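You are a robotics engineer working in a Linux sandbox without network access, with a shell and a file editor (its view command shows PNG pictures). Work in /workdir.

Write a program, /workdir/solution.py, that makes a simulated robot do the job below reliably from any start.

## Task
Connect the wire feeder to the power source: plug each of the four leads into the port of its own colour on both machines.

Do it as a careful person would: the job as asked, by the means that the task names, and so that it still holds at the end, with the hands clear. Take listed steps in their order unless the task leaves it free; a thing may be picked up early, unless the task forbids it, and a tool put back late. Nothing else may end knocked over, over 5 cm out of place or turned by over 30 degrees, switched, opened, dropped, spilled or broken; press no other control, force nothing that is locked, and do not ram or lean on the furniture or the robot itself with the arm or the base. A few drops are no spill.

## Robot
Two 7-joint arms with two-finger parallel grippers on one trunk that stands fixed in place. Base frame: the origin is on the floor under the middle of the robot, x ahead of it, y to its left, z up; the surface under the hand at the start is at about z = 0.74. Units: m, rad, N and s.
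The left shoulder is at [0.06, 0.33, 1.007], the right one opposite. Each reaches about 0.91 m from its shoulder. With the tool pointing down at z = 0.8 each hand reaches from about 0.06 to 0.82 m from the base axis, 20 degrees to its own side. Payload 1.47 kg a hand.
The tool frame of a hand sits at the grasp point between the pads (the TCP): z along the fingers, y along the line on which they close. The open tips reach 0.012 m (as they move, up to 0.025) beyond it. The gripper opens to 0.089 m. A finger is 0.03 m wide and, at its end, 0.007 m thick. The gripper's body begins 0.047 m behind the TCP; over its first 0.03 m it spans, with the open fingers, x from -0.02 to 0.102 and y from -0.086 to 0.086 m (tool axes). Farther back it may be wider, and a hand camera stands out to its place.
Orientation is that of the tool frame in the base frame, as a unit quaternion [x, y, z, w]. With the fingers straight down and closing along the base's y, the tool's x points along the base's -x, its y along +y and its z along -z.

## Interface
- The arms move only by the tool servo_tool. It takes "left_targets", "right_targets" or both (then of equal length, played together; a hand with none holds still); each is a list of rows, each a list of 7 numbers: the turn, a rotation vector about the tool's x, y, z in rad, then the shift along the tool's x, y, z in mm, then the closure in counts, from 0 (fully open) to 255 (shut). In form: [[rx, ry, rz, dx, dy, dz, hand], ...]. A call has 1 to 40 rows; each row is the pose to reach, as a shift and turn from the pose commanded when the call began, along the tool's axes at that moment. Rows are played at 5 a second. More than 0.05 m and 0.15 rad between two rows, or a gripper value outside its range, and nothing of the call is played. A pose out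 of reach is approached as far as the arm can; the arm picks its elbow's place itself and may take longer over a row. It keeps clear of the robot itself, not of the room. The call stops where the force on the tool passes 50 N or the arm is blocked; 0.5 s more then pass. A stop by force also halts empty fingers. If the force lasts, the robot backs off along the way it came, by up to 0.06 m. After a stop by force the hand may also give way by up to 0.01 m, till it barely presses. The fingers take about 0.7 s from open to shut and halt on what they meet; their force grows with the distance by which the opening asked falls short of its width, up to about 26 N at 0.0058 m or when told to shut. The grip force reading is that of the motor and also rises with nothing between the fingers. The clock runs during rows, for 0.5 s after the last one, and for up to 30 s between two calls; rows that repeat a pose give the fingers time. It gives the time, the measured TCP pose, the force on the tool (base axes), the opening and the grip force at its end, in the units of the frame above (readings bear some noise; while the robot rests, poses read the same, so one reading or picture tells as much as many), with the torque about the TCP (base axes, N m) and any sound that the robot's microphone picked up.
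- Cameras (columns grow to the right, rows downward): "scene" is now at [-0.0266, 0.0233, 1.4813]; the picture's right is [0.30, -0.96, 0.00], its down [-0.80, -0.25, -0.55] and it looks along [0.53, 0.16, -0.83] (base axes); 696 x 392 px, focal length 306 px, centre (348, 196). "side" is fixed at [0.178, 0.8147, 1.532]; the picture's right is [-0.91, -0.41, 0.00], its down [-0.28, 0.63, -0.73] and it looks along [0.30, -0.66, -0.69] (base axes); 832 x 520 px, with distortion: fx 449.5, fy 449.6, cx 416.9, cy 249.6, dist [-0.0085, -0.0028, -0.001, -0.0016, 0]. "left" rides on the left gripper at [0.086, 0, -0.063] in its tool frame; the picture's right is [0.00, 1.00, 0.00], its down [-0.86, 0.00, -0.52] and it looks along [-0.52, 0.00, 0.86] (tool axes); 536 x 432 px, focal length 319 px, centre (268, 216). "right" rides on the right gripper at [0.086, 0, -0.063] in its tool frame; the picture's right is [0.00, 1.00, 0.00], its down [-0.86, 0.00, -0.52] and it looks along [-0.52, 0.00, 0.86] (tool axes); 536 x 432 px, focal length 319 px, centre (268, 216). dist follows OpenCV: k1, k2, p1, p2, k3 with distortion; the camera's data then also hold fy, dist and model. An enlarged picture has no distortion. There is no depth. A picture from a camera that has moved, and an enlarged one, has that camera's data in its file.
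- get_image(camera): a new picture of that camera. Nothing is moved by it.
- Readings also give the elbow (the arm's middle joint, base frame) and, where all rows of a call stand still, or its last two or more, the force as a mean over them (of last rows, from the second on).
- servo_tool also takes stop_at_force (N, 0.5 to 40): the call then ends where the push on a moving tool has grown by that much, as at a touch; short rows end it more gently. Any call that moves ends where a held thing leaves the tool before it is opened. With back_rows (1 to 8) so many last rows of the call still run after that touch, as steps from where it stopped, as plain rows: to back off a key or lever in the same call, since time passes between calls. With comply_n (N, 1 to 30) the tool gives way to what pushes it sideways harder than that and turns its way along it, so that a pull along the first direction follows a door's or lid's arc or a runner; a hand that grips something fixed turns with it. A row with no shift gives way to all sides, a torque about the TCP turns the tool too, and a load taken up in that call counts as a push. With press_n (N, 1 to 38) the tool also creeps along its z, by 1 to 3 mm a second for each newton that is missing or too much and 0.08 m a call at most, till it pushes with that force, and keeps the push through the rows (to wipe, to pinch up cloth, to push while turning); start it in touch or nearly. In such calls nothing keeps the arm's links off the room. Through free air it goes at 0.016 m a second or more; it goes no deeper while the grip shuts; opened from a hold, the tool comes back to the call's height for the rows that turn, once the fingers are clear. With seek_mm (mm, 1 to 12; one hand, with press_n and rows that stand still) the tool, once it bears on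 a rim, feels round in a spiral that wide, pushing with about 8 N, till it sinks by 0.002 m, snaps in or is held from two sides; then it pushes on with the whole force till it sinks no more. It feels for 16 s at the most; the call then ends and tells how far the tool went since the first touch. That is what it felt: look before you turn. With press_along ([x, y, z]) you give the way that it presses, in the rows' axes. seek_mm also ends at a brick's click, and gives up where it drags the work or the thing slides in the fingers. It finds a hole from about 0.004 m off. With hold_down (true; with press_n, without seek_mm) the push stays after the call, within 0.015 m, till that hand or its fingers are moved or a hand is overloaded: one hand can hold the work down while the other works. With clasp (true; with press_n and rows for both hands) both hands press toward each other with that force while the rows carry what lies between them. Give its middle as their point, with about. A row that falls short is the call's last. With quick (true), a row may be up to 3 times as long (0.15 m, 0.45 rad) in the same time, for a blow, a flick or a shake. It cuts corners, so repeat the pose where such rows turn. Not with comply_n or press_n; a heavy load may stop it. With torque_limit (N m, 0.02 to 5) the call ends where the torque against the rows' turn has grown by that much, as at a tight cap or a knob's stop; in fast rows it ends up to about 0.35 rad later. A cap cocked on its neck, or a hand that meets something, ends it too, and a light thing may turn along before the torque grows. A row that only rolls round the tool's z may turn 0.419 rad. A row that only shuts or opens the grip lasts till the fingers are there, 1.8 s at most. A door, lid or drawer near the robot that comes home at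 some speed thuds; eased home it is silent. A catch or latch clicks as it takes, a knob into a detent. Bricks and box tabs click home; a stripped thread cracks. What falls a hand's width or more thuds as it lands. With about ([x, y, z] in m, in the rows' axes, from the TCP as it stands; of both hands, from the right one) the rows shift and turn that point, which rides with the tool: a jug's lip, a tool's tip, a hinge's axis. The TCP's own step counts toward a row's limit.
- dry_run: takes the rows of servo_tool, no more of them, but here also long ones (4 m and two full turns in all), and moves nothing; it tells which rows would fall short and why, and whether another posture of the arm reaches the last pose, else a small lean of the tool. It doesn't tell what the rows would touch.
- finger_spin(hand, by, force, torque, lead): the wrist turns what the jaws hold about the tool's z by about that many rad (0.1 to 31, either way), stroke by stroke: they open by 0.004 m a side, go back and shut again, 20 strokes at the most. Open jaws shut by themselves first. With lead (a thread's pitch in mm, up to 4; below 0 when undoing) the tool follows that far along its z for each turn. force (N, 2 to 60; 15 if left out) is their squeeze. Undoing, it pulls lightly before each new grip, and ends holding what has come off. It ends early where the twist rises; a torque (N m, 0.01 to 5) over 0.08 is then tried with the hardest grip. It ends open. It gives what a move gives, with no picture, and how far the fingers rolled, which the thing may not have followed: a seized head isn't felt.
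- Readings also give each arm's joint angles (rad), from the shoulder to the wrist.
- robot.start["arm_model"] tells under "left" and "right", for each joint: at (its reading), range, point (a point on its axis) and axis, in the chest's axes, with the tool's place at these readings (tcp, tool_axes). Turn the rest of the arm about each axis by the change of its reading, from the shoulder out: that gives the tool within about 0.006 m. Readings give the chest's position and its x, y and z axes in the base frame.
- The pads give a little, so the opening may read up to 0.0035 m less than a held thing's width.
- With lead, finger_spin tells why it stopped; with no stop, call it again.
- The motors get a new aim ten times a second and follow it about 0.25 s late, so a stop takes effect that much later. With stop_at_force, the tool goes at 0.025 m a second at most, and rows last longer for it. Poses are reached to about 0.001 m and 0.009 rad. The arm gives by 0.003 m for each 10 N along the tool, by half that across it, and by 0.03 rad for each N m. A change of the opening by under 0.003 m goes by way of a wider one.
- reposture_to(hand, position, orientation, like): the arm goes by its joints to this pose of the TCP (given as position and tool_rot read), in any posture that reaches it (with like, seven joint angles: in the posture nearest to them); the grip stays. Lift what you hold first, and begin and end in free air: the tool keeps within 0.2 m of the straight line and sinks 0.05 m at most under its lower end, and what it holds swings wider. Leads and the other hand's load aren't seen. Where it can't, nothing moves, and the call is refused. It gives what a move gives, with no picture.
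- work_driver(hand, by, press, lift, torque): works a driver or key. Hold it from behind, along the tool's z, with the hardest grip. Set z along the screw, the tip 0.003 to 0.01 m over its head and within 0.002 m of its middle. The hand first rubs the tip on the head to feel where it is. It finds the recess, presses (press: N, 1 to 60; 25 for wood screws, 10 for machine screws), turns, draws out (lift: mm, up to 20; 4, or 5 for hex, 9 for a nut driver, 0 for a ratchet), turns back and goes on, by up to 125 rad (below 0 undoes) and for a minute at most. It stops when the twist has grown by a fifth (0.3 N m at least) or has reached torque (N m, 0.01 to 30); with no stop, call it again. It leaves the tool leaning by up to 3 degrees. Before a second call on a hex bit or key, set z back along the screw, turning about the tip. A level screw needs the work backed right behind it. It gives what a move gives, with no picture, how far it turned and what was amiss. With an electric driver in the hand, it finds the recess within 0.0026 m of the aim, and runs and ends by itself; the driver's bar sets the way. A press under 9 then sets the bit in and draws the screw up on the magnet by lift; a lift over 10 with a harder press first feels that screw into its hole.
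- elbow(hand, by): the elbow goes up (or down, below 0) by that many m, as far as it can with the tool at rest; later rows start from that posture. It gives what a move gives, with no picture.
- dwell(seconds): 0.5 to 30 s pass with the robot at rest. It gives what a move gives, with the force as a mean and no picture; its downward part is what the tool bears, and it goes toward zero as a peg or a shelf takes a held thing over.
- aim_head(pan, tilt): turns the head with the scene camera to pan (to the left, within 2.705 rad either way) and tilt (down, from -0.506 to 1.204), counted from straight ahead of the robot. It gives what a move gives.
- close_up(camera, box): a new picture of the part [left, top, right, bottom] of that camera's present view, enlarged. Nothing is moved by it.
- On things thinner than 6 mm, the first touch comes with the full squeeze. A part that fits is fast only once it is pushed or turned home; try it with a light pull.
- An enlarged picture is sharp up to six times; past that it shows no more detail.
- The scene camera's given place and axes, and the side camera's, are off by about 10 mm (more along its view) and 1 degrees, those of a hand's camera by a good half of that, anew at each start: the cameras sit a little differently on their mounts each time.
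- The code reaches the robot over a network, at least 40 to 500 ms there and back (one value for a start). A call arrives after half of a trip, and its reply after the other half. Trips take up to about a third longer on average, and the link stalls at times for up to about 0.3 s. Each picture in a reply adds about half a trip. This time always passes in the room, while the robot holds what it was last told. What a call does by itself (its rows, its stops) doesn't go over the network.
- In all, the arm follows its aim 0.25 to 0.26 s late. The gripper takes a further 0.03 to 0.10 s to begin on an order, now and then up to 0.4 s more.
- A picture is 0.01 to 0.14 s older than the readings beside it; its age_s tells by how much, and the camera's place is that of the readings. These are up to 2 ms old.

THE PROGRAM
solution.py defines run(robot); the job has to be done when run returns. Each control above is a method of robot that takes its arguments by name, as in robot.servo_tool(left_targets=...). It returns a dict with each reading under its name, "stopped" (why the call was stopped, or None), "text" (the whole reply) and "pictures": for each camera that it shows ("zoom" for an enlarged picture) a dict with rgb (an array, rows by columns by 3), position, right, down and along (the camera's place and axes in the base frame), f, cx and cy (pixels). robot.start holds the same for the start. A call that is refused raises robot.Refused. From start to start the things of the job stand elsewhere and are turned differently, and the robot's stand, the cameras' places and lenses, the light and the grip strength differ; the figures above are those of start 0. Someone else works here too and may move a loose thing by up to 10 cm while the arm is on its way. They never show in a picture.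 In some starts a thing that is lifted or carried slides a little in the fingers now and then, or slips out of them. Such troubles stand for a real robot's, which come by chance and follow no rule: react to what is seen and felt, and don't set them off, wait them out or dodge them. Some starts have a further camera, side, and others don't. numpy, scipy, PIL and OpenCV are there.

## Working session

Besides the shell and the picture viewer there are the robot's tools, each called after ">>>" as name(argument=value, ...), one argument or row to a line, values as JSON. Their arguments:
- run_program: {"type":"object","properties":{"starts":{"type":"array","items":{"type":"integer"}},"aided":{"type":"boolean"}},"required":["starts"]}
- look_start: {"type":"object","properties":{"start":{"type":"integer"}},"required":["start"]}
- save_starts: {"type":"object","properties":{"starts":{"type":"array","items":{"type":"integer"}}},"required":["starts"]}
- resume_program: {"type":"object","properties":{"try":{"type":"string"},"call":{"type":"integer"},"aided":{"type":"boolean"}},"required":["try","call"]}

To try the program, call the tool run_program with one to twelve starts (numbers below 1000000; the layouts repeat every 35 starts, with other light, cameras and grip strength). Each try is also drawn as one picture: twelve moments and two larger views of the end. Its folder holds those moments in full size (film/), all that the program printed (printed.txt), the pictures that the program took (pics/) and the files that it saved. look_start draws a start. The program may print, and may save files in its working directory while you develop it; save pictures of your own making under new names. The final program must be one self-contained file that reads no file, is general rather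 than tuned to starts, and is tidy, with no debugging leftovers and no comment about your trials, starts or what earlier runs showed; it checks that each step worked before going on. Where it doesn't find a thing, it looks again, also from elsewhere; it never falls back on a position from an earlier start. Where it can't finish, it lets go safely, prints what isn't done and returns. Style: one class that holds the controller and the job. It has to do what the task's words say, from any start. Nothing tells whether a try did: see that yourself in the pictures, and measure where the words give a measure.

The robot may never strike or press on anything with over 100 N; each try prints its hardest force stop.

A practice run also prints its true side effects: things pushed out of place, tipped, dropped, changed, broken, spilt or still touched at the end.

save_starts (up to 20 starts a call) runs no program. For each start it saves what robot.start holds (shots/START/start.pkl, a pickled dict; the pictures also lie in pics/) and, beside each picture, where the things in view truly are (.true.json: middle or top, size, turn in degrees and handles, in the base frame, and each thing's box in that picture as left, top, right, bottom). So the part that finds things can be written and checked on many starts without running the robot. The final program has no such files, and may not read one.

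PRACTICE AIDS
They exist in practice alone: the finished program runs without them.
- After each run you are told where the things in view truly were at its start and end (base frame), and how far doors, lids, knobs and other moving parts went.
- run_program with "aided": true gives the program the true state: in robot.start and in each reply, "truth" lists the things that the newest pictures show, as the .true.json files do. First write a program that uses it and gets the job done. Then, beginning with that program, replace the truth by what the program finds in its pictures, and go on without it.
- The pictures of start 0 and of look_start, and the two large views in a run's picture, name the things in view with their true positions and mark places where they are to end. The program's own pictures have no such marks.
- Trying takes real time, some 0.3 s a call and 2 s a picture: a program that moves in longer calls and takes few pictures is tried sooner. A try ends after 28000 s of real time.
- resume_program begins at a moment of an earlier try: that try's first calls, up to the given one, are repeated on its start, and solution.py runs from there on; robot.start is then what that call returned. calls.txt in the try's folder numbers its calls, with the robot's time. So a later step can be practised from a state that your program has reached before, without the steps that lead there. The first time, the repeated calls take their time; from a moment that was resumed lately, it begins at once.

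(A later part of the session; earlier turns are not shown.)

```bash
cd /workdir && ./build.sh && wc -l src/*.py solution.py && cat build.sh && cat src/p0*.py src/p1*.py
```

```text
   118 src/p0_head.py
   113 src/p1_ctrl.py
    84 src/p2_cam.py
   207 src/p3_mach.py
    37 src/p4_room.py
   253 src/p5_leads.py
   217 src/p6_plan.py
   312 src/p7_act.py
    79 src/p8_job.py
    44 src/p9_dev.py
  1464 solution.py
  2928 total
#!/bin/bash
cd /workdir; cat src/p*.py > solution.py; python3 -m py_compile solution.py
"""Plug four leads into the ports of their own colour on two machines."""
import functools
import itertools
import re
from collections import Counter
from types import SimpleNamespace as Record

import cv2
import numpy as np
from scipy import ndimage, optimize
from scipy.sparse import csgraph
from scipy.spatial import distance_matrix
from scipy.spatial.transform import Rotation

HANDS = {"left": 1, "right": -1}
UP = np.array([0.0, 0.0, 1.0])
NOMINAL_TABLE = 0.74
WOOD = np.array([170.0, 138.0, 102.0], np.float32)

# A plug is a ferrule, a barrel and a pin; its place is the middle of its barrel.
COLOURS = ("red", "yellow", "blue", "black")
BARREL_RADIUS = {"red": 0.0075, "yellow": 0.007, "blue": 0.0075, "black": 0.009}
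PIN_RADIUS = {"red": 0.0035, "yellow": 0.003, "blue": 0.0035, "black": 0.0045}
CABLE_RADIUS = {"red": 0.004, "yellow": 0.003, "blue": 0.004, "black": 0.0045}
BARREL_HALF = 0.015
PIN_LENGTH = 0.014
PIN_TIP = BARREL_HALF + PIN_LENGTH
FERRULE_END = BARREL_HALF + 0.01
CABLE_LENGTH = 0.55

# A machine is a box with a row of four port discs on its front panel.
PORT_HEIGHT = 0.05
PORT_PITCH = 0.064
PORT_RADIUS = 0.017
MACHINE_HALF_WIDTH = 0.14
MACHINE_DEPTH = 0.26
MACHINE_HEIGHT = 0.23

# The hand, in tool axes. The heel is the corner of the fingertips that is lowest in a leaning grasp.
CAMERA_PLACE = np.array([0.086, 0.0, -0.063])
CAMERA_TILT = 0.544
HEEL = np.array([-0.015, 0.0, 0.0247])
OPENINGS = (0.0, 0.0056, 0.0118, 0.0188, 0.0257, 0.0371, 0.0536, 0.0718, 0.0887)
CLOSURES = (255, 240, 220, 200, 180, 150, 100, 50, 0)
WIDE = OPENINGS[-1]

# How a plug is taken: leans of the fingers toward the pin, the barrel's length that stays free in
# front of them, and the play between each open pad and the barrel.
LEANS = (0.96, 0.85, 1.06)
FREE_NOSE = 0.0047
PLAY = 0.004

# How it is put in: the leans at which the hand fits before a panel, the gap at which the plug is checked
# once more, the depth from which its pin is surely in the hole, and the widest gap of a seated plug.
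PORT_LEANS = (0.83, 1.2)
STAGE_GAP = 0.035
ENTERED = 0.004
SEATED = 0.003

# In N: the pushes that are tried on a plug in turn, and the pull at which a carried lead counts as caught.
PUSHES = (8, 14, 18, 22, 26)
SNAG = 10

# Viewpoints for calibration: yaw, lean and roll of the hand, distance, and the panel's angle over the middle.
STATIONS = ((0.15, 0.7, 0.0, 0.38, 0.4), (0.6, 1.0, 0.15, 0.32, 0.35), (0.35, 1.25, -0.2, 0.26, 0.05),
            (0.0, 0.88, 0.0, 0.23, 0.4), (-0.55, 1.05, -0.2, 0.31, 0.2))

# Viewpoints over the table: the cameras' distance from the panels, half of that between them, how far both
# are to the left, and their height.
SURVEYS = ((0.13, 0.28, 0.0, 0.45), (0.19, 0.21, 0.08, 0.42), (0.04, 0.3, -0.1, 0.47), (0.22, 0.42, 0.0, 0.5))

# The most rounds of looking and acting that the job may take.
ROUNDS = 45


def unit(vector):
    return vector / np.linalg.norm(vector)


def heading(yaw, rise=0.0):
    """The unit vector with this compass angle and this angle over the horizontal."""
    return np.array([np.cos(yaw) * np.cos(rise), np.sin(yaw) * np.cos(rise), np.sin(rise)])


def wrap(angle):
    return (angle + np.pi) % (2 * np.pi) - np.pi


def hand_axes(yaw, lean, roll=0.0):
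    """Tool axes with the camera toward yaw, the fingers leaning that way, rolled about that way."""
    return Rotation.from_euler("ZXY", [yaw, roll, -lean]).as_matrix() @ np.diag([1.0, -1.0, -1.0])


def upward(axes):
    """The way nearest to straight up in which open fingers slide off what is between them."""
    return unit(UP - axes[2, 1] * axes[:, 1])


class LeadPlugger:
    """The controller of both arms, and the job that it does."""

    def __init__(self, robot):
        self.robot = robot
        self.readings = robot.start
        self.aim = {hand: self.pose(hand) for hand in HANDS}
        self.opening = {hand: WIDE for hand in HANDS}
        self.mount = {camera: np.zeros(6) for camera in ("scene", *HANDS)}
        self.gains = {camera: np.ones(3, np.float32) for camera in self.mount}
        self.table = NOMINAL_TABLE
        self.table_outline = np.zeros((0, 2))
        # What is known of both hand cameras' mounts and of the table's height, and how unsure that is.
        self.fixtures = np.append(np.zeros(12), self.table), np.append(np.repeat([0.02, 0.04] * 2, 3), 0.2)
        self.machines = []
        self.sounds = []
        self.ports_in_doubt = False
        self.misses = []
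        self.measured = False

    # ---------------------------------------------------------------- controller

    def pose(self, hand):
        """The measured place and axes of a tool."""
        return (np.array(self.readings[hand + "_position"], float),
                Rotation.from_quat(self.readings[hand + "_tool_rot"]).as_matrix())

    def take(self, reply):
        """Keep the readings of a reply, and the snaps and pops of plugs going in and out."""
        self.readings = reply
        heard = re.findall("snap|pop", " ".join(re.findall("^heard.*", reply["text"], re.MULTILINE)))
        self.sounds += heard
        self.ports_in_doubt |= "pop" in heard

    @staticmethod
    def apart(first, second):
        """The distance and the angle between two poses."""
        return np.linalg.norm(first[0] - second[0]), Rotation.from_matrix(first[1].T @ second[1]).magnitude()

    def subdivide(self, path, step, turn):
        """Poses at most a step and a turn apart along a path, without its first one."""
        poses = []
        for begin, end in zip(path, path[1:]):
            distance, angle = self.apart(begin, end)
            count = max(1, int(np.ceil(max(distance / step, angle / turn))))
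            swing = Rotation.from_matrix(begin[1].T @ end[1]).as_rotvec()
            for part in np.arange(1, count + 1) / count:
                poses.append((begin[0] + part * (end[0] - begin[0]),
                              begin[1] @ Rotation.from_rotvec(part * swing).as_matrix()))
        return poses

    def rows(self, hand, poses):
        place, axes = self.aim[hand]
        closure = int(round(np.interp(self.opening[hand], OPENINGS, CLOSURES)))
        return {hand + "_targets": [[*Rotation.from_matrix(axes.T @ turn).as_rotvec().tolist(),
                                     *(1000 * axes.T @ (goal - place)).tolist(), closure]
                                    for goal, turn in poses]}

    def move(self, hand, *path, step=0.04, turn=0.13, rest=1, **options):
        """Take a tool through the poses of a path. Tells whether it came to the end."""
        poses = self.subdivide([self.aim[hand], *path], step, turn)
        poses += poses[-1:] * rest
        for first in range(0, len(poses), 40):
            part = poses[first:first + 40]
            self.take(self.robot.servo_tool(**self.rows(hand, part), **options))
            measured = self.pose(hand)
            self.trace(hand, part[-1], options)  # DEV
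            if self.readings["stopped"] or "press_n" in options:
                if "row's line" in self.readings["text"]:
                    line = self.subdivide([self.aim[hand], *part], 0.0003, 0.01)
                    measured = min(line, key=lambda pose: np.dot(self.apart(pose, measured), (1.0, 0.05)))
                self.aim[hand] = measured
                return False
            self.aim[hand] = part[-1]
        return True

    def reaches(self, hand, *path):
        """Whether the arm can follow a path from where it is."""
        poses = self.subdivide([self.aim[hand], *path], 0.2, 0.5)
        try:
            text = self.robot.dry_run(**self.rows(hand, poses))["text"]
            if "every row is in reach" not in text: self.log('  dry', hand, len(poses), text[:260].replace('\n', ' | '))  # DEV
            return "every row is in reach" in text
        except self.robot.Refused:
            return False

    def set_opening(self, hand, width):
        """Open or shut the fingers on the spot. Gives the opening that they came to."""
        self.opening[hand] = width
        self.move(hand, self.aim[hand], rest=2)
        return self.readings[hand + "_grip_width"]

    def reposture(self, hand, pose):
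        """Go to a pose in free air by the joints, with the elbow upright and the wrist in mid-range."""
        try:
            self.take(self.robot.reposture_to(
                hand=hand, position=pose[0].tolist(), like=[0.0, -0.4, 0.0, 1.9, 0.0, 1.4, 0.0],
                orientation=Rotation.from_matrix(pose[1]).as_quat().tolist()))
        except self.robot.Refused:
            return False
        arrived = self.apart(pose, self.pose(hand))[0] < 0.005
        self.aim[hand] = pose if arrived else self.pose(hand)
        return arrived

    def settle(self, hand, pose):
        """Take out what is left of the error with which the arm has come to a pose."""
        for _ in range(2):
            error = pose[0] - self.pose(hand)[0]
            if not 0.0006 < np.linalg.norm(error) < 0.006:
                break
            self.move(hand, (self.aim[hand][0] + error, pose[1]), step=0.001, stop_at_force=6)

    def shifted(self, hand, shift):
        return self.aim[hand][0] + shift, self.aim[hand][1]

    @staticmethod
    def park_pose(hand):
        return np.array([0.33, 0.46 * HANDS[hand], 1.14]), hand_axes(0.0, 0.26)

    def withdraw(self, hand, pose):
        """Raise an empty hand over the machines, open it, and bring it to a pose in an easy posture."""
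        if max(self.apart(pose, self.aim[hand])) < 0.01:
            return
        rise = self.table + MACHINE_HEIGHT + 0.08 - self.aim[hand][0][2]
        if rise > 0.02:
            self.move(hand, self.shifted(hand, rise * UP), rest=0)
        self.opening[hand] = WIDE
        if not self.reposture(hand, pose):
            self.log('reposture refused', hand, self.readings[hand + '_joint angles'])  # DEV
            self.move(hand, pose)
            self.reposture(hand, pose)
        self.move(hand, pose, rest=2)
```

```bash
cd /workdir && cat src/p2*.py src/p3*.py
```

```text
    # ------------------------------------------------------------------- cameras

    def view(self, camera, picture):
        view = Record(camera=camera, rgb=np.asarray(picture["rgb"], np.float32), f=picture["f"],
                      centre=np.array([picture["cx"], picture["cy"]]) - 0.5,
                      place=np.array(picture["position"], float),
                      axes=np.column_stack([picture["right"], picture["down"], picture["along"]]))
        if camera in HANDS:
            view.tool, view.opening = self.pose(camera), self.readings[camera + "_grip_width"]
        self.balance(view)
        return view

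    def balance(self, view):
        """Take the camera's colour cast out of a view, judging it by the table's top."""
        pixels = np.dstack(np.meshgrid(*(np.arange(0, size, 6) for size in view.rgb.shape[1::-1])))
        x, y, _ = np.moveaxis(self.cast(view, pixels, self.table), -1, 0)
        rgb = view.rgb[::6, ::6]
        wood = (np.abs(x - 0.47) < 0.2) & (np.abs(y) < 0.45) & self.is_wood(rgb, 2.0) & (rgb[..., 0] > 70)
        if wood.mean() > 0.1:
            gains = WOOD / np.median(rgb[wood], axis=0)
            self.gains[view.camera] = (gains / gains.mean()).astype(np.float32)
        view.rgb = view.rgb * self.gains[view.camera]

    def look(self, camera, box=None):
        """A new view from a camera, of the whole picture or of a box in it."""
        if box is None:
            reply = self.robot.get_image(camera=camera)
        else:
            reply = self.robot.close_up(camera=camera, box=[int(edge) for edge in box])
        self.truth = reply.get('truth', [])  # DEV
        return self.view(camera, reply["pictures"][camera if box is None else "zoom"])

    def zoom(self, view, points, margin):
        """A new, enlarged view of some points of a view, with a margin in m around them."""
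        pixels = self.project(view, np.array(points))
        border = margin * view.f / np.linalg.norm(points[0] - view.place)
        size = np.array(view.rgb.shape[1::-1])
        half = size * min(np.max((np.ptp(pixels, axis=0) / 2 + border) / size), 0.5)
        middle = np.clip((pixels.min(0) + pixels.max(0)) / 2, half, size - half)
        return self.look(view.camera, [*(middle - half), *(middle + half)])

    def eye(self, view):
        """The place and axes of a view's camera, corrected for how it sits on its mount."""
        mount = self.mount[view.camera]
        return view.place + view.axes @ mount[:3], view.axes @ Rotation.from_rotvec(mount[3:]).as_matrix()

    def project(self, view, points):
        place, axes = self.eye(view)
        local = (points - place) @ axes
        return view.centre + view.f * local[..., :2] / np.maximum(local[..., 2:], 1e-3)

    def cast(self, view, pixels, height):
        """Where the rays of pixels meet a level plane."""
        place, axes = self.eye(view)
        rays = (pixels - view.centre) / view.f @ axes[:, :2].T + axes[:, 2]
        return place + rays * (height - place[2]) / np.minimum(rays[..., 2:], -1e-3)

    def sample(self, view, points, image=None):
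        """The picture's values at a grid of points in the room; NaN outside the picture."""
        pixels = np.clip(self.project(view, points), -1e4, 1e4).astype(np.float32)
        return cv2.remap(view.rgb if image is None else image, pixels[..., 0], pixels[..., 1],
                         cv2.INTER_LINEAR, borderValue=(np.nan,) * 4)

    @staticmethod
    def chroma(rgb):
        """The logarithms of red over green and of green over blue."""
        red, green, blue = np.moveaxis(np.log(rgb + 8.0), -1, 0)
        return red - green, green - blue

    def is_wood(self, rgb, leeway):
        (warm, sunny), (wood_warm, wood_sunny) = self.chroma(rgb), self.chroma(WOOD)
        return (np.abs(warm - wood_warm) < 0.11 * leeway) & (np.abs(sunny - wood_sunny) < 0.17 * leeway)

    def tint(self, rgb, colour):
        """From 0 to 1, how clearly pixels are red, yellow or blue, whatever their brightness."""
        warm, sunny = self.chroma(rgb)
        if colour == "red":
            excess = warm - 0.3 * np.maximum(sunny, 0) - 0.48
        elif colour == "yellow":
            excess = np.minimum(sunny - np.maximum(warm, 0.15) - 0.42, 0.65 - warm)
        else:
            excess = np.minimum(-sunny - 0.2, 0.05 - warm)
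        return np.clip(0.5 + excess / 0.4, 0, 1)

    # ------------------------------------------------------------------ machines

    @staticmethod
    def panel_axes(machine):
        """The way into a machine's ports, and the way to the left along its panel."""
        return heading(machine.yaw), heading(machine.yaw + np.pi / 2)

    def port(self, machine, colour):
        return machine.middle + self.panel_axes(machine)[1] * PORT_PITCH * (machine.order.index(colour) - 1.5)

    def rings(self, machine, middle, radii, count):
        """Points on circles in a panel, by direction and radius."""
        angles = np.linspace(0, 2 * np.pi, count, endpoint=False)
        spokes = np.outer(np.cos(angles), self.panel_axes(machine)[1]) + np.outer(np.sin(angles), UP)
        return middle + spokes[:, None, :] * np.asarray(radii)[None, :, None]

    def discs(self, view, colour):
        """Places at port height of the blobs that have a port's colour, size and shape."""
        mask = (self.tint(cv2.GaussianBlur(view.rgb, (0, 0), 0.7), colour) > 0.6).astype(np.uint8)
        places = []
        for outline in cv2.findContours(mask, cv2.RETR_EXTERNAL, cv2.CHAIN_APPROX_NONE)[0]:
            middle, sides, _ = cv2.minAreaRect(outline)
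            place = self.cast(view, np.array(middle), self.table + PORT_HEIGHT)
            diameter = 2 * PORT_RADIUS * view.f / ((place - view.place) @ view.axes[:, 2])
            if 0.6 < (max(sides) + 1) / diameter < 1.5 and (min(sides) + 1) / diameter > 0.25:
                places.append(place)
        return places

    def panels(self, view):
        """The machines whose whole row of ports a view shows, roughly placed."""
        bright, found = COLOURS[:3], []
        for places in itertools.product(*(self.discs(view, colour) for colour in bright)):
            places = np.array(places)
            first, last = places[np.argmin(places[:, 1])], places[np.argmax(places[:, 1])]
            if not 1.7 < np.linalg.norm(last - first) / PORT_PITCH < 3.3:
                continue
            left = unit(last - first)
            slots = np.rint((places - first) @ left / PORT_PITCH).astype(int)
            origins = places - np.outer(slots, left) * PORT_PITCH
            if len(set(slots)) < 3 or np.abs(origins - origins.mean(0)).max() > 0.008:
                continue
            rivals = []
            for spare in set(range(slots.max() - 3, 4)) - set(slots):
                row = dict(zip([*slots, spare], COLOURS))
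                machine = Record(middle=origins.mean(0) + left * PORT_PITCH * (min(row) + 1.5),
                                 yaw=np.arctan2(-left[0], left[1]), order=[row[slot] for slot in sorted(row)],
                                 plugged=set(), seated=set(), setbacks=Counter(), deliveries=Counter())
                black = self.spot_port(view, machine, "black", 0.012)
                if black is not None:
                    light = np.nan_to_num(self.sample(view, self.rings(machine, black, (0.01, 0.023), 24))).max(-1)
                    rivals.append((np.percentile(light[:, 1], 30) / (np.percentile(light[:, 0], 80) + 1), machine))
            contrast, machine = max(rivals, key=lambda rival: rival[0], default=(0.0, None))
            if contrast > 1.15:
                found.append(machine)
        return found

    def port_likeness(self, rgb, colour):
        """From 0 to 1, how much a patch of a panel looks like the disc of a port."""
        if colour != "black":
            return self.tint(rgb, colour)
        light = rgb.max(-1)
        return np.clip(1.6 - 1.8 * light / (np.nanpercentile(light, 75) + 1), 0, 1)

    def spot_port(self, view, machine, colour, reach):
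        """The point of a panel, within reach of where a port should be, that most looks like its middle."""
        cell, left = 0.001, self.panel_axes(machine)[1]
        border = int(1.3 * PORT_RADIUS / cell)
        steps = cell * np.arange(-border - int(reach / cell), border + int(reach / cell) + 1)
        grid = self.port(machine, colour) + steps[None, :, None] * left + steps[:, None, None] * UP
        patch = self.sample(view, grid)
        if np.isnan(patch).mean() > 0.4:
            return None
        radius = cell * np.hypot(*np.mgrid[-border:border + 1, -border:border + 1])
        disc, rim = radius < PORT_RADIUS, (radius >= PORT_RADIUS) & (radius < border * cell)
        match = cv2.matchTemplate(np.nan_to_num(self.port_likeness(patch, colour)).astype(np.float32),
                                  (disc / disc.sum() - rim / rim.sum()).astype(np.float32), cv2.TM_CCORR)
        row, column = np.unravel_index(match.argmax(), match.shape)
        return grid[row + border, column + border] if match.max() > 0.25 else None

    def sight_port(self, view, machine, colour, reach):
        """The pixel of a port's middle, from a fit to the edge of its disc; None if it isn't in plain view."""
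        middle = self.spot_port(view, machine, colour, reach)
        if middle is None:
            return None
        radii = PORT_RADIUS + np.linspace(-0.004, 0.004, 81)
        angles = np.linspace(0, 2 * np.pi, 72, endpoint=False)
        shape = np.column_stack([np.cos(angles), np.sin(angles), np.ones(72), np.cos(2 * angles), np.sin(2 * angles)])
        for _ in range(2):
            spokes = self.sample(view, self.rings(machine, middle, radii, 72))
            if np.isnan(spokes).any():
                return None
            inner, outer = spokes[:, :12].mean(1), spokes[:, -12:].mean(1)
            contrast = np.median(inner - outer, axis=0)
            strength = (inner - outer) @ contrast
            inside = (spokes - outer[:, None]) @ contrast / np.maximum(strength, 1.0)[:, None]
            edge = radii[0] + np.clip(2 * inside - 0.5, 0, 1).mean(1) * np.ptp(radii)
            plain = strength > 0.5 * contrast @ contrast
            good = plain
            for limit in (0.0015, 0.0008, 0.0005):
                if good.sum() < 50:
                    return None
                fit = np.linalg.lstsq(shape[good], edge[good], rcond=None)[0]
                good = plain & (np.abs(shape @ fit - edge) < limit)
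            middle = middle + fit[0] * self.panel_axes(machine)[1] + fit[1] * UP
        return self.project(view, middle)

    def port_sightings(self, view, afresh):
        """The ports that a view shows: found afresh, or looked up where the machines are thought to be."""
        sightings = []
        for shown in self.panels(view) if afresh else self.machines:
            machine = min(self.machines, key=lambda known: np.linalg.norm(known.middle - shown.middle))
            for colour in COLOURS:
                pixel = self.sight_port(view, shown, colour, 0.006)
                if pixel is not None:
                    sightings.append((view, machine, colour, pixel))
        return sightings

    def calibrate(self, views):
        """Fit the cameras' mounts, the table's height and the machines' places to the ports in the views.

        Gives these values in a row, and how unsure each of them still is.
        """
        def misses(values):
            self.mount.update(zip(HANDS, values[:12].reshape(2, 6)))
            self.table = values[12]
            for machine, (x, y, yaw) in zip(self.machines, values[13:].reshape(2, 3)):
                machine.middle, machine.yaw = np.array([x, y, self.table + PORT_HEIGHT]), yaw
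            pixels = [(self.project(view, self.port(machine, colour)) - pixel) / 0.15
                      for view, machine, colour, pixel in sightings]
            return np.concatenate([*pixels, (values[:13] - self.fixtures[0]) / self.fixtures[1],
                                   (values[13:] - guess[13:]) / 0.2])

        for afresh in (True, False):
            sightings = [sighting for view in views for sighting in self.port_sightings(view, afresh)]
            guess = np.concatenate([*(self.mount[hand] for hand in HANDS), [self.table],
                                    *([*machine.middle[:2], machine.yaw] for machine in self.machines)])
            fit = optimize.least_squares(misses, guess, x_scale=0.01, loss="soft_l1", f_scale=2.0)
            misses(fit.x)
        spread = np.sqrt(np.diag(np.linalg.pinv(fit.jac.T @ fit.jac)))
        self.log('calib', len(sightings), 'rms px', 0.15 * np.sqrt(np.mean(fit.fun[:2 * len(sightings)] ** 2)), 'x', fit.x, 'sd', spread)  # DEV
        return fit.x, spread

    def note_machines(self, view):
        """Take the rough places of the machines from a view. Tells whether both are known now."""
        for shown in self.panels(view):
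            known = [machine for machine in self.machines if np.linalg.norm(machine.middle - shown.middle) < 0.15]
            if not known and len(self.machines) < 2:
                self.machines.append(shown)
            elif known and known[0].order == shown.order:
                known[0].middle, known[0].yaw = shown.middle, shown.yaw
        self.machines.sort(key=lambda machine: -machine.middle[1])
        return len(self.machines) == 2

    def find_machines(self):
        """Find both machines with the head's camera: first ahead, then farther round."""
        height, width = self.robot.start["pictures"]["scene"]["rgb"].shape[:2]
        for pan, tilt in ((0.1, 0.85), (0.5, 0.85), (-0.35, 0.85), (0.1, 0.55), (0.1, 1.15)):
            self.take(self.robot.aim_head(pan=pan, tilt=tilt))
            for margin in (0.27, 0.15):
                box = np.array([margin, margin, 1 - margin, 1 - margin]) * [width, height, width, height]
                if self.note_machines(self.look("scene", box)):
                    return True
        return False

    @staticmethod
    def viewpoint(target, axes, distance, above=0.0):
        """The pose with these axes whose camera sees a target at a distance, an angle above its middle."""
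        ray = np.array([-np.sin(CAMERA_TILT - above), 0.0, np.cos(CAMERA_TILT - above)])
        return target - axes @ (CAMERA_PLACE + distance * ray), axes

    def tour(self, hand, machine):
        """Views of a machine's panel from several sides, as far as the hand gets there."""
        views = []
        for yaw, lean, roll, distance, above in STATIONS:
            axes = hand_axes(machine.yaw + HANDS[hand] * yaw, lean, HANDS[hand] * roll)
            pose = self.viewpoint(machine.middle, axes, distance, above)
            if self.path_clearance([self.aim[hand], pose], WIDE) > 0.04 and self.reaches(hand, pose):
                if self.move(hand, pose, rest=3):
                    views.append(self.look(hand))
                    self.note_machines(views[-1])
            else: self.log('station skipped', hand, yaw, lean, self.path_clearance([self.aim[hand], pose], WIDE))  # DEV
        self.withdraw(hand, self.park_pose(hand))
        return views

    def measure_machines(self):
        """Find the machines, and calibrate both hand cameras on their ports. Tells whether that worked."""
        views = [self.look(hand) for hand in HANDS]
        for hand in HANDS:
            self.withdraw(hand, self.park_pose(hand))
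        if not self.find_machines():
            return False
        for view in views:
            self.note_machines(view)
        doubts = dict.fromkeys(HANDS, np.inf)
        for machines in (self.machines[:], self.machines[::-1], self.machines[:]):
            for hand, machine in zip(HANDS, machines):
                if doubts[hand] > 0.0004:
                    views += self.tour(hand, machine)
            values, spread = self.calibrate(views)
            places = np.hstack([spread[:12].reshape(2, 6)[:, :3], spread[13:].reshape(2, 3)[:, :2]])
            doubts = dict(zip(HANDS, places.max(1)))
            if places.max() < 0.0004:
                break
        if places.max() < 0.0015:
            self.fixtures = values[:13], spread[:13]
        return places.max() < 0.0015
```

```bash
cd /workdir && cat src/p4*.py src/p5*.py
```

```text
    # ----------------------------------------------------------------- clearance

    @staticmethod
    @functools.lru_cache
    def hand_points(opening):
        """Points on the outline of a hand and its wrist, in tool axes."""
        half = opening / 2
        boxes = [((-0.016, 0.016), half + 0.007, (0.0, 0.025)), ((-0.016, 0.016), half + 0.02, (-0.03, 0.015)),
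                 ((-0.008, 0.008), 0.055 + 0.7 * half, (-0.07, -0.04)), ((-0.024, 0.024), 0.052, (-0.1, -0.047)),
                 ((-0.04, 0.04), 0.052, (-0.19, -0.1)), ((-0.058, 0.0), 0.018, (-0.123, -0.084)),
                 ((0.07, 0.112), 0.02, (-0.105, -0.075)), ((0.07, 0.102), 0.02, (-0.075, -0.062))]
        points = [point for x, y, z in boxes
                  for point in itertools.product(np.linspace(*x, 3), (-y, 0.0, y), np.linspace(*z, 4))]
        points += [(radius * np.cos(angle), radius * np.sin(angle), z) for angle in np.arange(16) * np.pi / 8
                   for radius, z in ((0.06, -0.2), (0.075, -0.23), (0.08, -0.26), (0.075, -0.3))]
        return np.array(points)

    def machine_distance(self, points, machines=()):
        """How far points are from the machines and the plugs in their ports; below 0 inside of them."""
        distances = []
        for machine in machines or self.machines:
            local = (points - machine.middle) @ np.column_stack([*self.panel_axes(machine), UP])
            half = np.array([MACHINE_DEPTH / 2, MACHINE_HALF_WIDTH, MACHINE_HEIGHT])
            beyond = np.abs(local - [MACHINE_DEPTH / 2 - 0.003, 0.0, -PORT_HEIGHT]) - half
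            distances.append(np.linalg.norm(np.maximum(beyond, 0), axis=-1) + np.minimum(beyond.max(-1), 0))
            for colour in machine.plugged:
                out, aside, over = np.moveaxis(local, -1, 0)
                aside = aside - PORT_PITCH * (machine.order.index(colour) - 1.5)
                distances.append(np.linalg.norm([np.maximum(-out - 0.035, 0), aside, over], axis=0) - 0.012)
        return np.min(distances, axis=0)

    def path_clearance(self, path, opening, *load):
        """How near a hand, with the points of its load, comes to the machines along a path."""
        outline = np.vstack([self.hand_points(opening), *load])
        poses = [path[0], *self.subdivide(path, 0.015, 0.08)]
        return self.machine_distance(np.array([place + outline @ axes.T for place, axes in poses])).min()

    # --------------------------------------------------------------------- leads

    def without_fingers(self, view):
        """A hand camera's picture with NaN where its own fingers are."""
        place, axes = view.tool
        half = view.opening / 2
        tip = np.interp(view.opening, (0.03, 0.06, WIDE), (0.026, 0.023, 0.014))
        corners = np.array([(x, half + y, tip - z) for x in (-0.017, 0.017)
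                            for y, z in ((-0.0015, 0.0), (0.009, 0.0), (0.016, 0.01), (0.035, 0.06), (-0.0015, 0.06))])
        image = view.rgb.copy()
        for side in (1, -1):
            pixels = self.project(view, place + (corners * (1, side, 1)) @ axes.T)
            cv2.fillConvexPoly(image, cv2.convexHull(np.rint(pixels).astype(np.int32)), (np.nan,) * 3)
        return image

    def screens(self):
        """The corners of the bodies that hide the table: the machines and the plugs in their ports."""
        for machine in self.machines:
            frame = np.array([*self.panel_axes(machine), UP])
            width = MACHINE_HALF_WIDTH + 0.003
            yield machine.middle + np.array(list(itertools.product(
                (-0.006, MACHINE_DEPTH), (-width, width), (-PORT_HEIGHT, MACHINE_HEIGHT - PORT_HEIGHT)))) @ frame
            for colour in machine.plugged:
                yield self.port(machine, colour) + np.array(list(itertools.product(
                    (-2 * BARREL_HALF, 0.0), (-0.01, 0.01), (-0.01, 0.01)))) @ frame

    def chart(self, views, middle, extent, cell):
        """A map of the table from hand views: how much each cell looks like each lead, and where it is bare."""
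        origin = middle[:2] - extent
        x, y = np.meshgrid(*(origin[k] + cell * np.arange(int(2 * extent[k] / cell)) for k in (0, 1)), indexing="ij")
        level = self.table + 0.0075
        grid = np.dstack([x, y, np.full_like(x, level)])
        layers = np.zeros((5, *x.shape), np.float32)
        nearest = np.full(x.shape, np.inf)
        for view in views:
            eye = self.eye(view)[0]
            rgb = self.sample(view, grid, self.without_fingers(view))
            for corners in self.screens():
                drop = np.maximum(eye[2] - corners[:, 2:], 0.02)
                shadow = eye[:2] + (corners[:, :2] - eye[:2]) * (eye[2] - level) / drop
                outline = cv2.convexHull(np.rint((shadow - origin) / cell).astype(np.int32)[:, ::-1].copy())
                cv2.fillConvexPoly(rgb, outline, (np.nan,) * 3)
            rgb = cv2.GaussianBlur(rgb, (3, 3), 0.6)
            distance = np.where(np.isnan(rgb[..., 0]), np.inf, np.linalg.norm(grid - eye, axis=-1) / view.f)
            better = distance < nearest
            layers[:, better] = self.sort_colours(np.nan_to_num(rgb), cell)[:, better]
            nearest = np.minimum(nearest, distance)
        bare = cv2.medianBlur(layers[4].astype(np.uint8), 5)
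        top = self.table_top(bare, origin, cell)
        leads = top * ndimage.grey_closing(layers[:4], (1, *[int(0.0035 / cell) | 1] * 2))
        glare = (bare == 0) & (leads.sum(0) - leads < 0.5)
        leads = np.where(glare, ndimage.grey_closing(leads, (1, *[int(0.009 / cell) | 1] * 2)), leads)
        return Record(origin=origin, cell=cell, like=dict(zip(COLOURS, leads)), lead=leads.max(0),
                      bare=(bare * top).astype(np.float32))

    def table_top(self, bare, origin, cell):
        """The cells of a chart that are on the table, whose outline grows with each wide stretch of wood seen."""
        patches = ndimage.label(ndimage.maximum_filter(bare, int(0.02 / cell)))[0]
        wide = bare * (np.bincount(patches.ravel()) * cell ** 2 > 0.1)[patches]
        wood = cv2.findNonZero(cv2.morphologyEx(wide, cv2.MORPH_OPEN, np.ones((int(0.025 / cell),) * 2, np.uint8)))
        if wood is not None:
            corners = np.vstack([self.table_outline, origin + cell * cv2.convexHull(wood).reshape(-1, 2)[:, ::-1]])
            self.table_outline = cv2.convexHull(corners.astype(np.float32)).reshape(-1, 2)
        top = np.zeros_like(bare)
        if len(self.table_outline):
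            cv2.fillConvexPoly(top, np.rint((self.table_outline - origin) / cell).astype(np.int32)[:, ::-1].copy(), 1)
        return top

    def sort_colours(self, rgb, cell):
        """A layer for each lead's colour and one for bare wood, from a picture of the table from above."""
        wood = self.is_wood(rgb, 1.0) & (rgb[..., 0] > 30)
        if not wood.any():
            return np.zeros((5, *wood.shape))
        typical = np.median(rgb[wood], axis=0)
        weight = (wood & (rgb[..., 0] > 0.55 * typical[0])).astype(np.float32)[..., None]
        window = (int(0.06 / cell),) * 2
        local = (cv2.blur(rgb * weight, window) + 0.02 * typical) / (cv2.blur(weight, window)[..., None] + 0.02)
        yellowness = (rgb[..., 1] - rgb[..., 2]) / np.maximum(local[..., 1] - local[..., 2], 10)
        highlight = (rgb[..., 2] > 0.87 * rgb[..., 0]) | (yellowness > 1.7)
        rgb = rgb * WOOD / local
        tints = [self.tint(rgb, colour) for colour in COLOURS[:3]]
        tints[1] = np.maximum(tints[1], np.clip(yellowness - 1.45, 0, 3 * tints[1]).clip(max=1))
        tinted = np.max(tints, axis=0)
        warmth = np.maximum(rgb[..., 0] - 0.6 * rgb[..., 2], 0.3 * rgb.max(-1)) / (WOOD[0] - 0.6 * WOOD[2])
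        fringe = ndimage.maximum_filter(tints[2], int(0.004 / cell) | 1)
        black = np.clip(0.5 + (0.48 - warmth) / 0.3, 0, 1) * np.clip(1.5 - 3 * np.maximum(tinted, 0.6 * fringe), 0, 1)
        return np.array([*tints, black, self.is_wood(rgb, 1.3) & ~highlight & (np.maximum(tinted, black) < 0.5)])

    @staticmethod
    def read(chart, layer, points):
        cells = np.moveaxis((points[..., :2] - chart.origin) / chart.cell, -1, 0)
        return ndimage.map_coordinates(layer, cells, order=1)

    @staticmethod
    def spread(place, yaw, along, across):
        """A grid of points on the table, at distances along and across a heading from a place."""
        return (place[:2] + np.asarray(along)[:, None, None] * heading(yaw)[:2]
                + np.asarray(across)[None, :, None] * heading(yaw + np.pi / 2)[:2])

    def fit_plug(self, chart, colour, place):
        """The plug that best explains the chart near a place, with a score of how well it does."""
        radius, layer = BARREL_RADIUS[colour], chart.like[colour]
        along, across = np.arange(-0.0215, 0.022, 0.001), np.arange(-radius - 0.0045, radius + 0.005, 0.001)
        u, v = np.abs(along)[:, None], np.abs(across)[None, :]
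        barrel, flanks = (u < BARREL_HALF) & (v < radius), (u < BARREL_HALF) & (v > radius)
        shoulders = (u > BARREL_HALF) & (v > 0.6 * radius)
        weights = (1.0 * barrel - 0.7 * flanks - 0.7 * shoulders) / barrel.sum()

        def misfit(pose):
            return -np.sum(weights * self.read(chart, layer, self.spread(pose[:2] / 1000, pose[2] / 20, along, across)))

        guess = min((np.array([*(1000 * (place + shift * heading(yaw)[:2])), 20 * yaw])
                     for yaw in np.arange(12) * np.pi / 12 for shift in (-0.006, 0.0, 0.006)), key=misfit)
        fit = optimize.minimize(misfit, guess, method="Nelder-Mead", options={
            "initial_simplex": np.vstack([guess, guess + 2 * np.eye(3)]), "xatol": 0.05, "fatol": 1e-3})
        place, yaw = fit.x[:2] / 1000, fit.x[2] / 20

        def trace(layer, way, distances, width):
            points = self.spread(place, way, distances, np.linspace(-width, width, 7))
            return self.read(chart, layer, points).max(1).mean()

        tails = [trace(layer, way, -np.linspace(0.029, 0.042, 8), 0.005) for way in (yaw, yaw + np.pi)]
        pins = [trace(chart.like["yellow"], way, np.linspace(0.019, 0.025, 5), 0.002) for way in (yaw, yaw + np.pi)]
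        end = int(np.argmax(np.array(tails) + 0.7 * np.array(pins)))
        patch = self.read(chart, layer, self.spread(place, yaw, along, across))
        ends = max(patch[shoulders & (side * along[:, None] > 0.018) & (v < radius)].mean() for side in (1, -1))
        fullness = min(patch[barrel & (side * across > 0.45 * radius) & (half * along[:, None] > 0)].mean()
                       for side in (1, -1) for half in (1, -1))
        return Record(colour=colour, chart=chart, place=np.append(place, self.table + radius), yaw=wrap(yaw + np.pi * end),
                      parts=np.round([-fit.fun, fullness, ends, tails[end], tails[1 - end], pins[end], pins[1 - end]], 2),  # DEV
                      score=0.5 * (fullness - fit.fun) + 0.3 * (min(tails[end], 0.8) - 0.8) - 0.5 * max(ends - 0.3, 0))

    def find_plugs(self, chart, colour):
        """The loose plugs of a colour that a chart shows, the surest first."""
        layer = chart.like[colour]
        blob = (cv2.GaussianBlur(layer, (0, 0), 0.65 * BARREL_RADIUS[colour] / chart.cell)
                - 0.6 * ndimage.uniform_filter(layer, int(0.05 / chart.cell)))
        peaks = np.argwhere((blob == ndimage.maximum_filter(blob, int(0.02 / chart.cell))) & (blob > 0.4))
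        plugs = []
        for peak in sorted(peaks, key=lambda peak: -blob[tuple(peak)])[:14]:
            place = chart.origin + peak * chart.cell
            around = self.spread(place, 0.0, *[np.linspace(-0.03, 0.03, 9)] * 2)
            if self.read(chart, chart.bare, around).mean() > 0.2:
                plugs.append(self.fit_plug(chart, colour, place))
        self.cands = plugs  # DEV
        return self.distinct([plug for plug in plugs if plug.score > 0.55])

    @staticmethod
    def distinct(plugs):
        """The surest sighting of each plug, the surest first."""
        kept = []
        for plug in sorted(plugs, key=lambda plug: -plug.score):
            if all(np.linalg.norm(plug.place - other.place) > 0.02 for other in kept):
                kept.append(plug)
        return kept

    def table_margin(self, place):
        """How far a place is inside the table's edge."""
        return cv2.pointPolygonTest(self.table_outline, (float(place[0]), float(place[1])), True)

    def lead_points(self, chart, colour):
        """Points on a lead all over a chart, leaving out specks, deep shade and the table's edge."""
        lit = np.max([chart.bare, *(chart.like[each] for each in COLOURS[:3])], axis=0)
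        unshaded = ndimage.uniform_filter(lit, int(0.025 / chart.cell)) > 0.45
        pieces = ndimage.label((cv2.GaussianBlur(chart.like[colour], (0, 0), 0.002 / chart.cell) > 0.36) & unshaded)[0]
        long = np.bincount(pieces.ravel()) * chart.cell ** 2 > 0.03 * CABLE_RADIUS[colour]
        cells = np.argwhere(long[pieces] & (pieces > 0))
        points = chart.origin + 0.004 * np.unique(np.rint(cells * chart.cell / 0.004), axis=0)
        return np.array([point for point in points if self.table_margin(point) > 0.008])

    def trace_cable(self, chart, colour, start):
        """The spots where a lead shows, from a start to its farthest end, each with its length and heading back."""
        points = self.lead_points(chart, colour)
        if len(points) < 4:
            return []
        gaps, offsets = distance_matrix(points, points), np.linalg.norm(points - start[:2], axis=1)
        links = np.maximum(csgraph.minimum_spanning_tree(gaps * (gaps < 0.14)).toarray(), gaps * (gaps < 0.01))
        toll = 2 - self.read(chart, chart.like[colour], points)
        costs, before = csgraph.dijkstra(links * np.add.outer(toll, toll), False, offsets.argmin(), True)
        route = [np.argmax(np.nan_to_num(costs, posinf=0.0))]
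        while before[route[0]] >= 0:
            route.insert(0, before[route[0]])
        along = np.cumsum([0.0, *gaps[route[:-1], route[1:]]])
        lengths = np.arange(0.0, along[-1] + 0.0101, 0.01)
        line = ndimage.gaussian_filter1d([np.interp(lengths, along, axis) for axis in points[route].T], 1.0)
        yaws = np.arctan2(*-np.gradient(line, axis=1)[::-1])
        shown = self.read(chart, chart.like[colour], line.T) > 0.4
        return [Record(length=length + offsets.min(), place=np.append(place, self.table), yaw=yaw)
                for length, place, yaw in zip(lengths[shown], line.T[shown], yaws[shown])]

    def follow_cable(self, plug, length=0.26):
        """The spots where a plug's own cable shows, up to a length from it."""
        return [spot for spot in self.trace_cable(plug.chart, plug.colour, plug.place)
                if FERRULE_END + 0.015 < spot.length < length]

    def guess_plug(self, chart, colour, other_end):
        """Where a hidden plug should be: just past where its cable, traced from the other end, is last seen."""
        spots = self.trace_cable(chart, colour, other_end)
        if len(spots) < 3:
            return None
        yaw = wrap(spots[-2].yaw + np.pi)
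        return Record(colour=colour, chart=chart, yaw=yaw, score=0.0, traced=len(spots),
                      place=spots[-1].place + FERRULE_END * heading(yaw) + BARREL_RADIUS[colour] * UP)

    @staticmethod
    def plug_edges(colour, with_pin):
        """Points on the edges of a plug seen from the side: along it, across it, toward the eye, and 1 on its rims."""
        pin, barrel = PIN_RADIUS[colour], BARREL_RADIUS[colour]
        flanks = [((0.005, barrel), (0.012, barrel)), ((-0.017, 0.645 * barrel), (-0.024, 0.52 * barrel))]
        rims = [(BARREL_HALF, 0.93 * barrel, 17), (-BARREL_HALF, 0.97 * barrel, 17), (-FERRULE_END, 0.5 * barrel, 9)]
        if with_pin:
            flanks.append(((BARREL_HALF + 0.004, pin), (PIN_TIP - 0.002, pin)))
            rims.append((PIN_TIP, 0.6 * pin, 7))
        points = [(along, side * radius, 0.0, 0) for flank in flanks
                  for along, radius in np.linspace(*flank, 8) for side in (1, -1)]
        points += [(along, radius * part, radius * np.sqrt(1 - part ** 2), 1) for along, radius, count in rims
                   for part in np.linspace(-0.92, 0.92, count)]
        return np.array(points).T

    def fit_outline(self, view, colour, middle, way, ranges, with_pin=True):
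        """Fit a plug that points up the picture to the edges in a close view.

        It is sought over ranges along it, across it and toward the eye (mm) and of its pitch (degrees).
        Gives its middle, the way that it points, and from 0 to 1 how clear its edges are.
        """
        across = unit(np.cross(self.eye(view)[0] - middle, way))
        frame = np.array([way, across, np.cross(way, across)])
        along, aside, near, rim = self.plug_edges(colour, with_pin)

        def edge_maps(blur):
            image = np.log(cv2.GaussianBlur(view.rgb, (0, 0), blur) + 25)
            slopes = blur * np.linalg.norm(np.gradient(image, axis=(1, 0)), axis=-1)
            return slopes / (slopes + 0.1)

        def misfit(poses, edges):
            pitch, slew = np.radians(poses[..., 3:4]), np.radians(poses[..., 4:5])
            local = np.stack([along * np.cos(pitch) - near * np.sin(pitch), aside + along * slew,
                              along * np.sin(pitch) + near * np.cos(pitch)], axis=-1)
            column, row = np.moveaxis(self.project(view, middle + (local + poses[..., None, :3] / 1000) @ frame), -1, 0)
            return -ndimage.map_coordinates(edges, [np.broadcast_to(rim, row.shape), row, column], order=1).mean(-1)

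        def refine(pose, edges):
            simplex = np.vstack([pose, pose + np.diag([0.3, 0.2, 1.0, 3.0, 0.4])])
            return optimize.minimize(misfit, pose, args=(edges,), method="Nelder-Mead",
                                     options={"initial_simplex": simplex, "xatol": 0.05, "fatol": 1e-4}).x

        coarse, fine = edge_maps(2.5), edge_maps(1.0)
        guesses = np.array(list(itertools.product(*ranges, (0.0,))))
        guesses = guesses[np.argsort(misfit(guesses, coarse))[:12:3]]
        pose = min((refine(refine(guess, coarse), fine) for guess in guesses), key=lambda pose: misfit(pose, fine))
        pitch = np.radians(pose[3])
        self.log('   outline', colour, np.round(pose, 1), round(float(-misfit(pose, fine)), 2))  # DEV
        return middle + pose[:3] @ frame / 1000, np.cos(pitch) * way + np.sin(pitch) * frame[2], -misfit(pose, fine)
```

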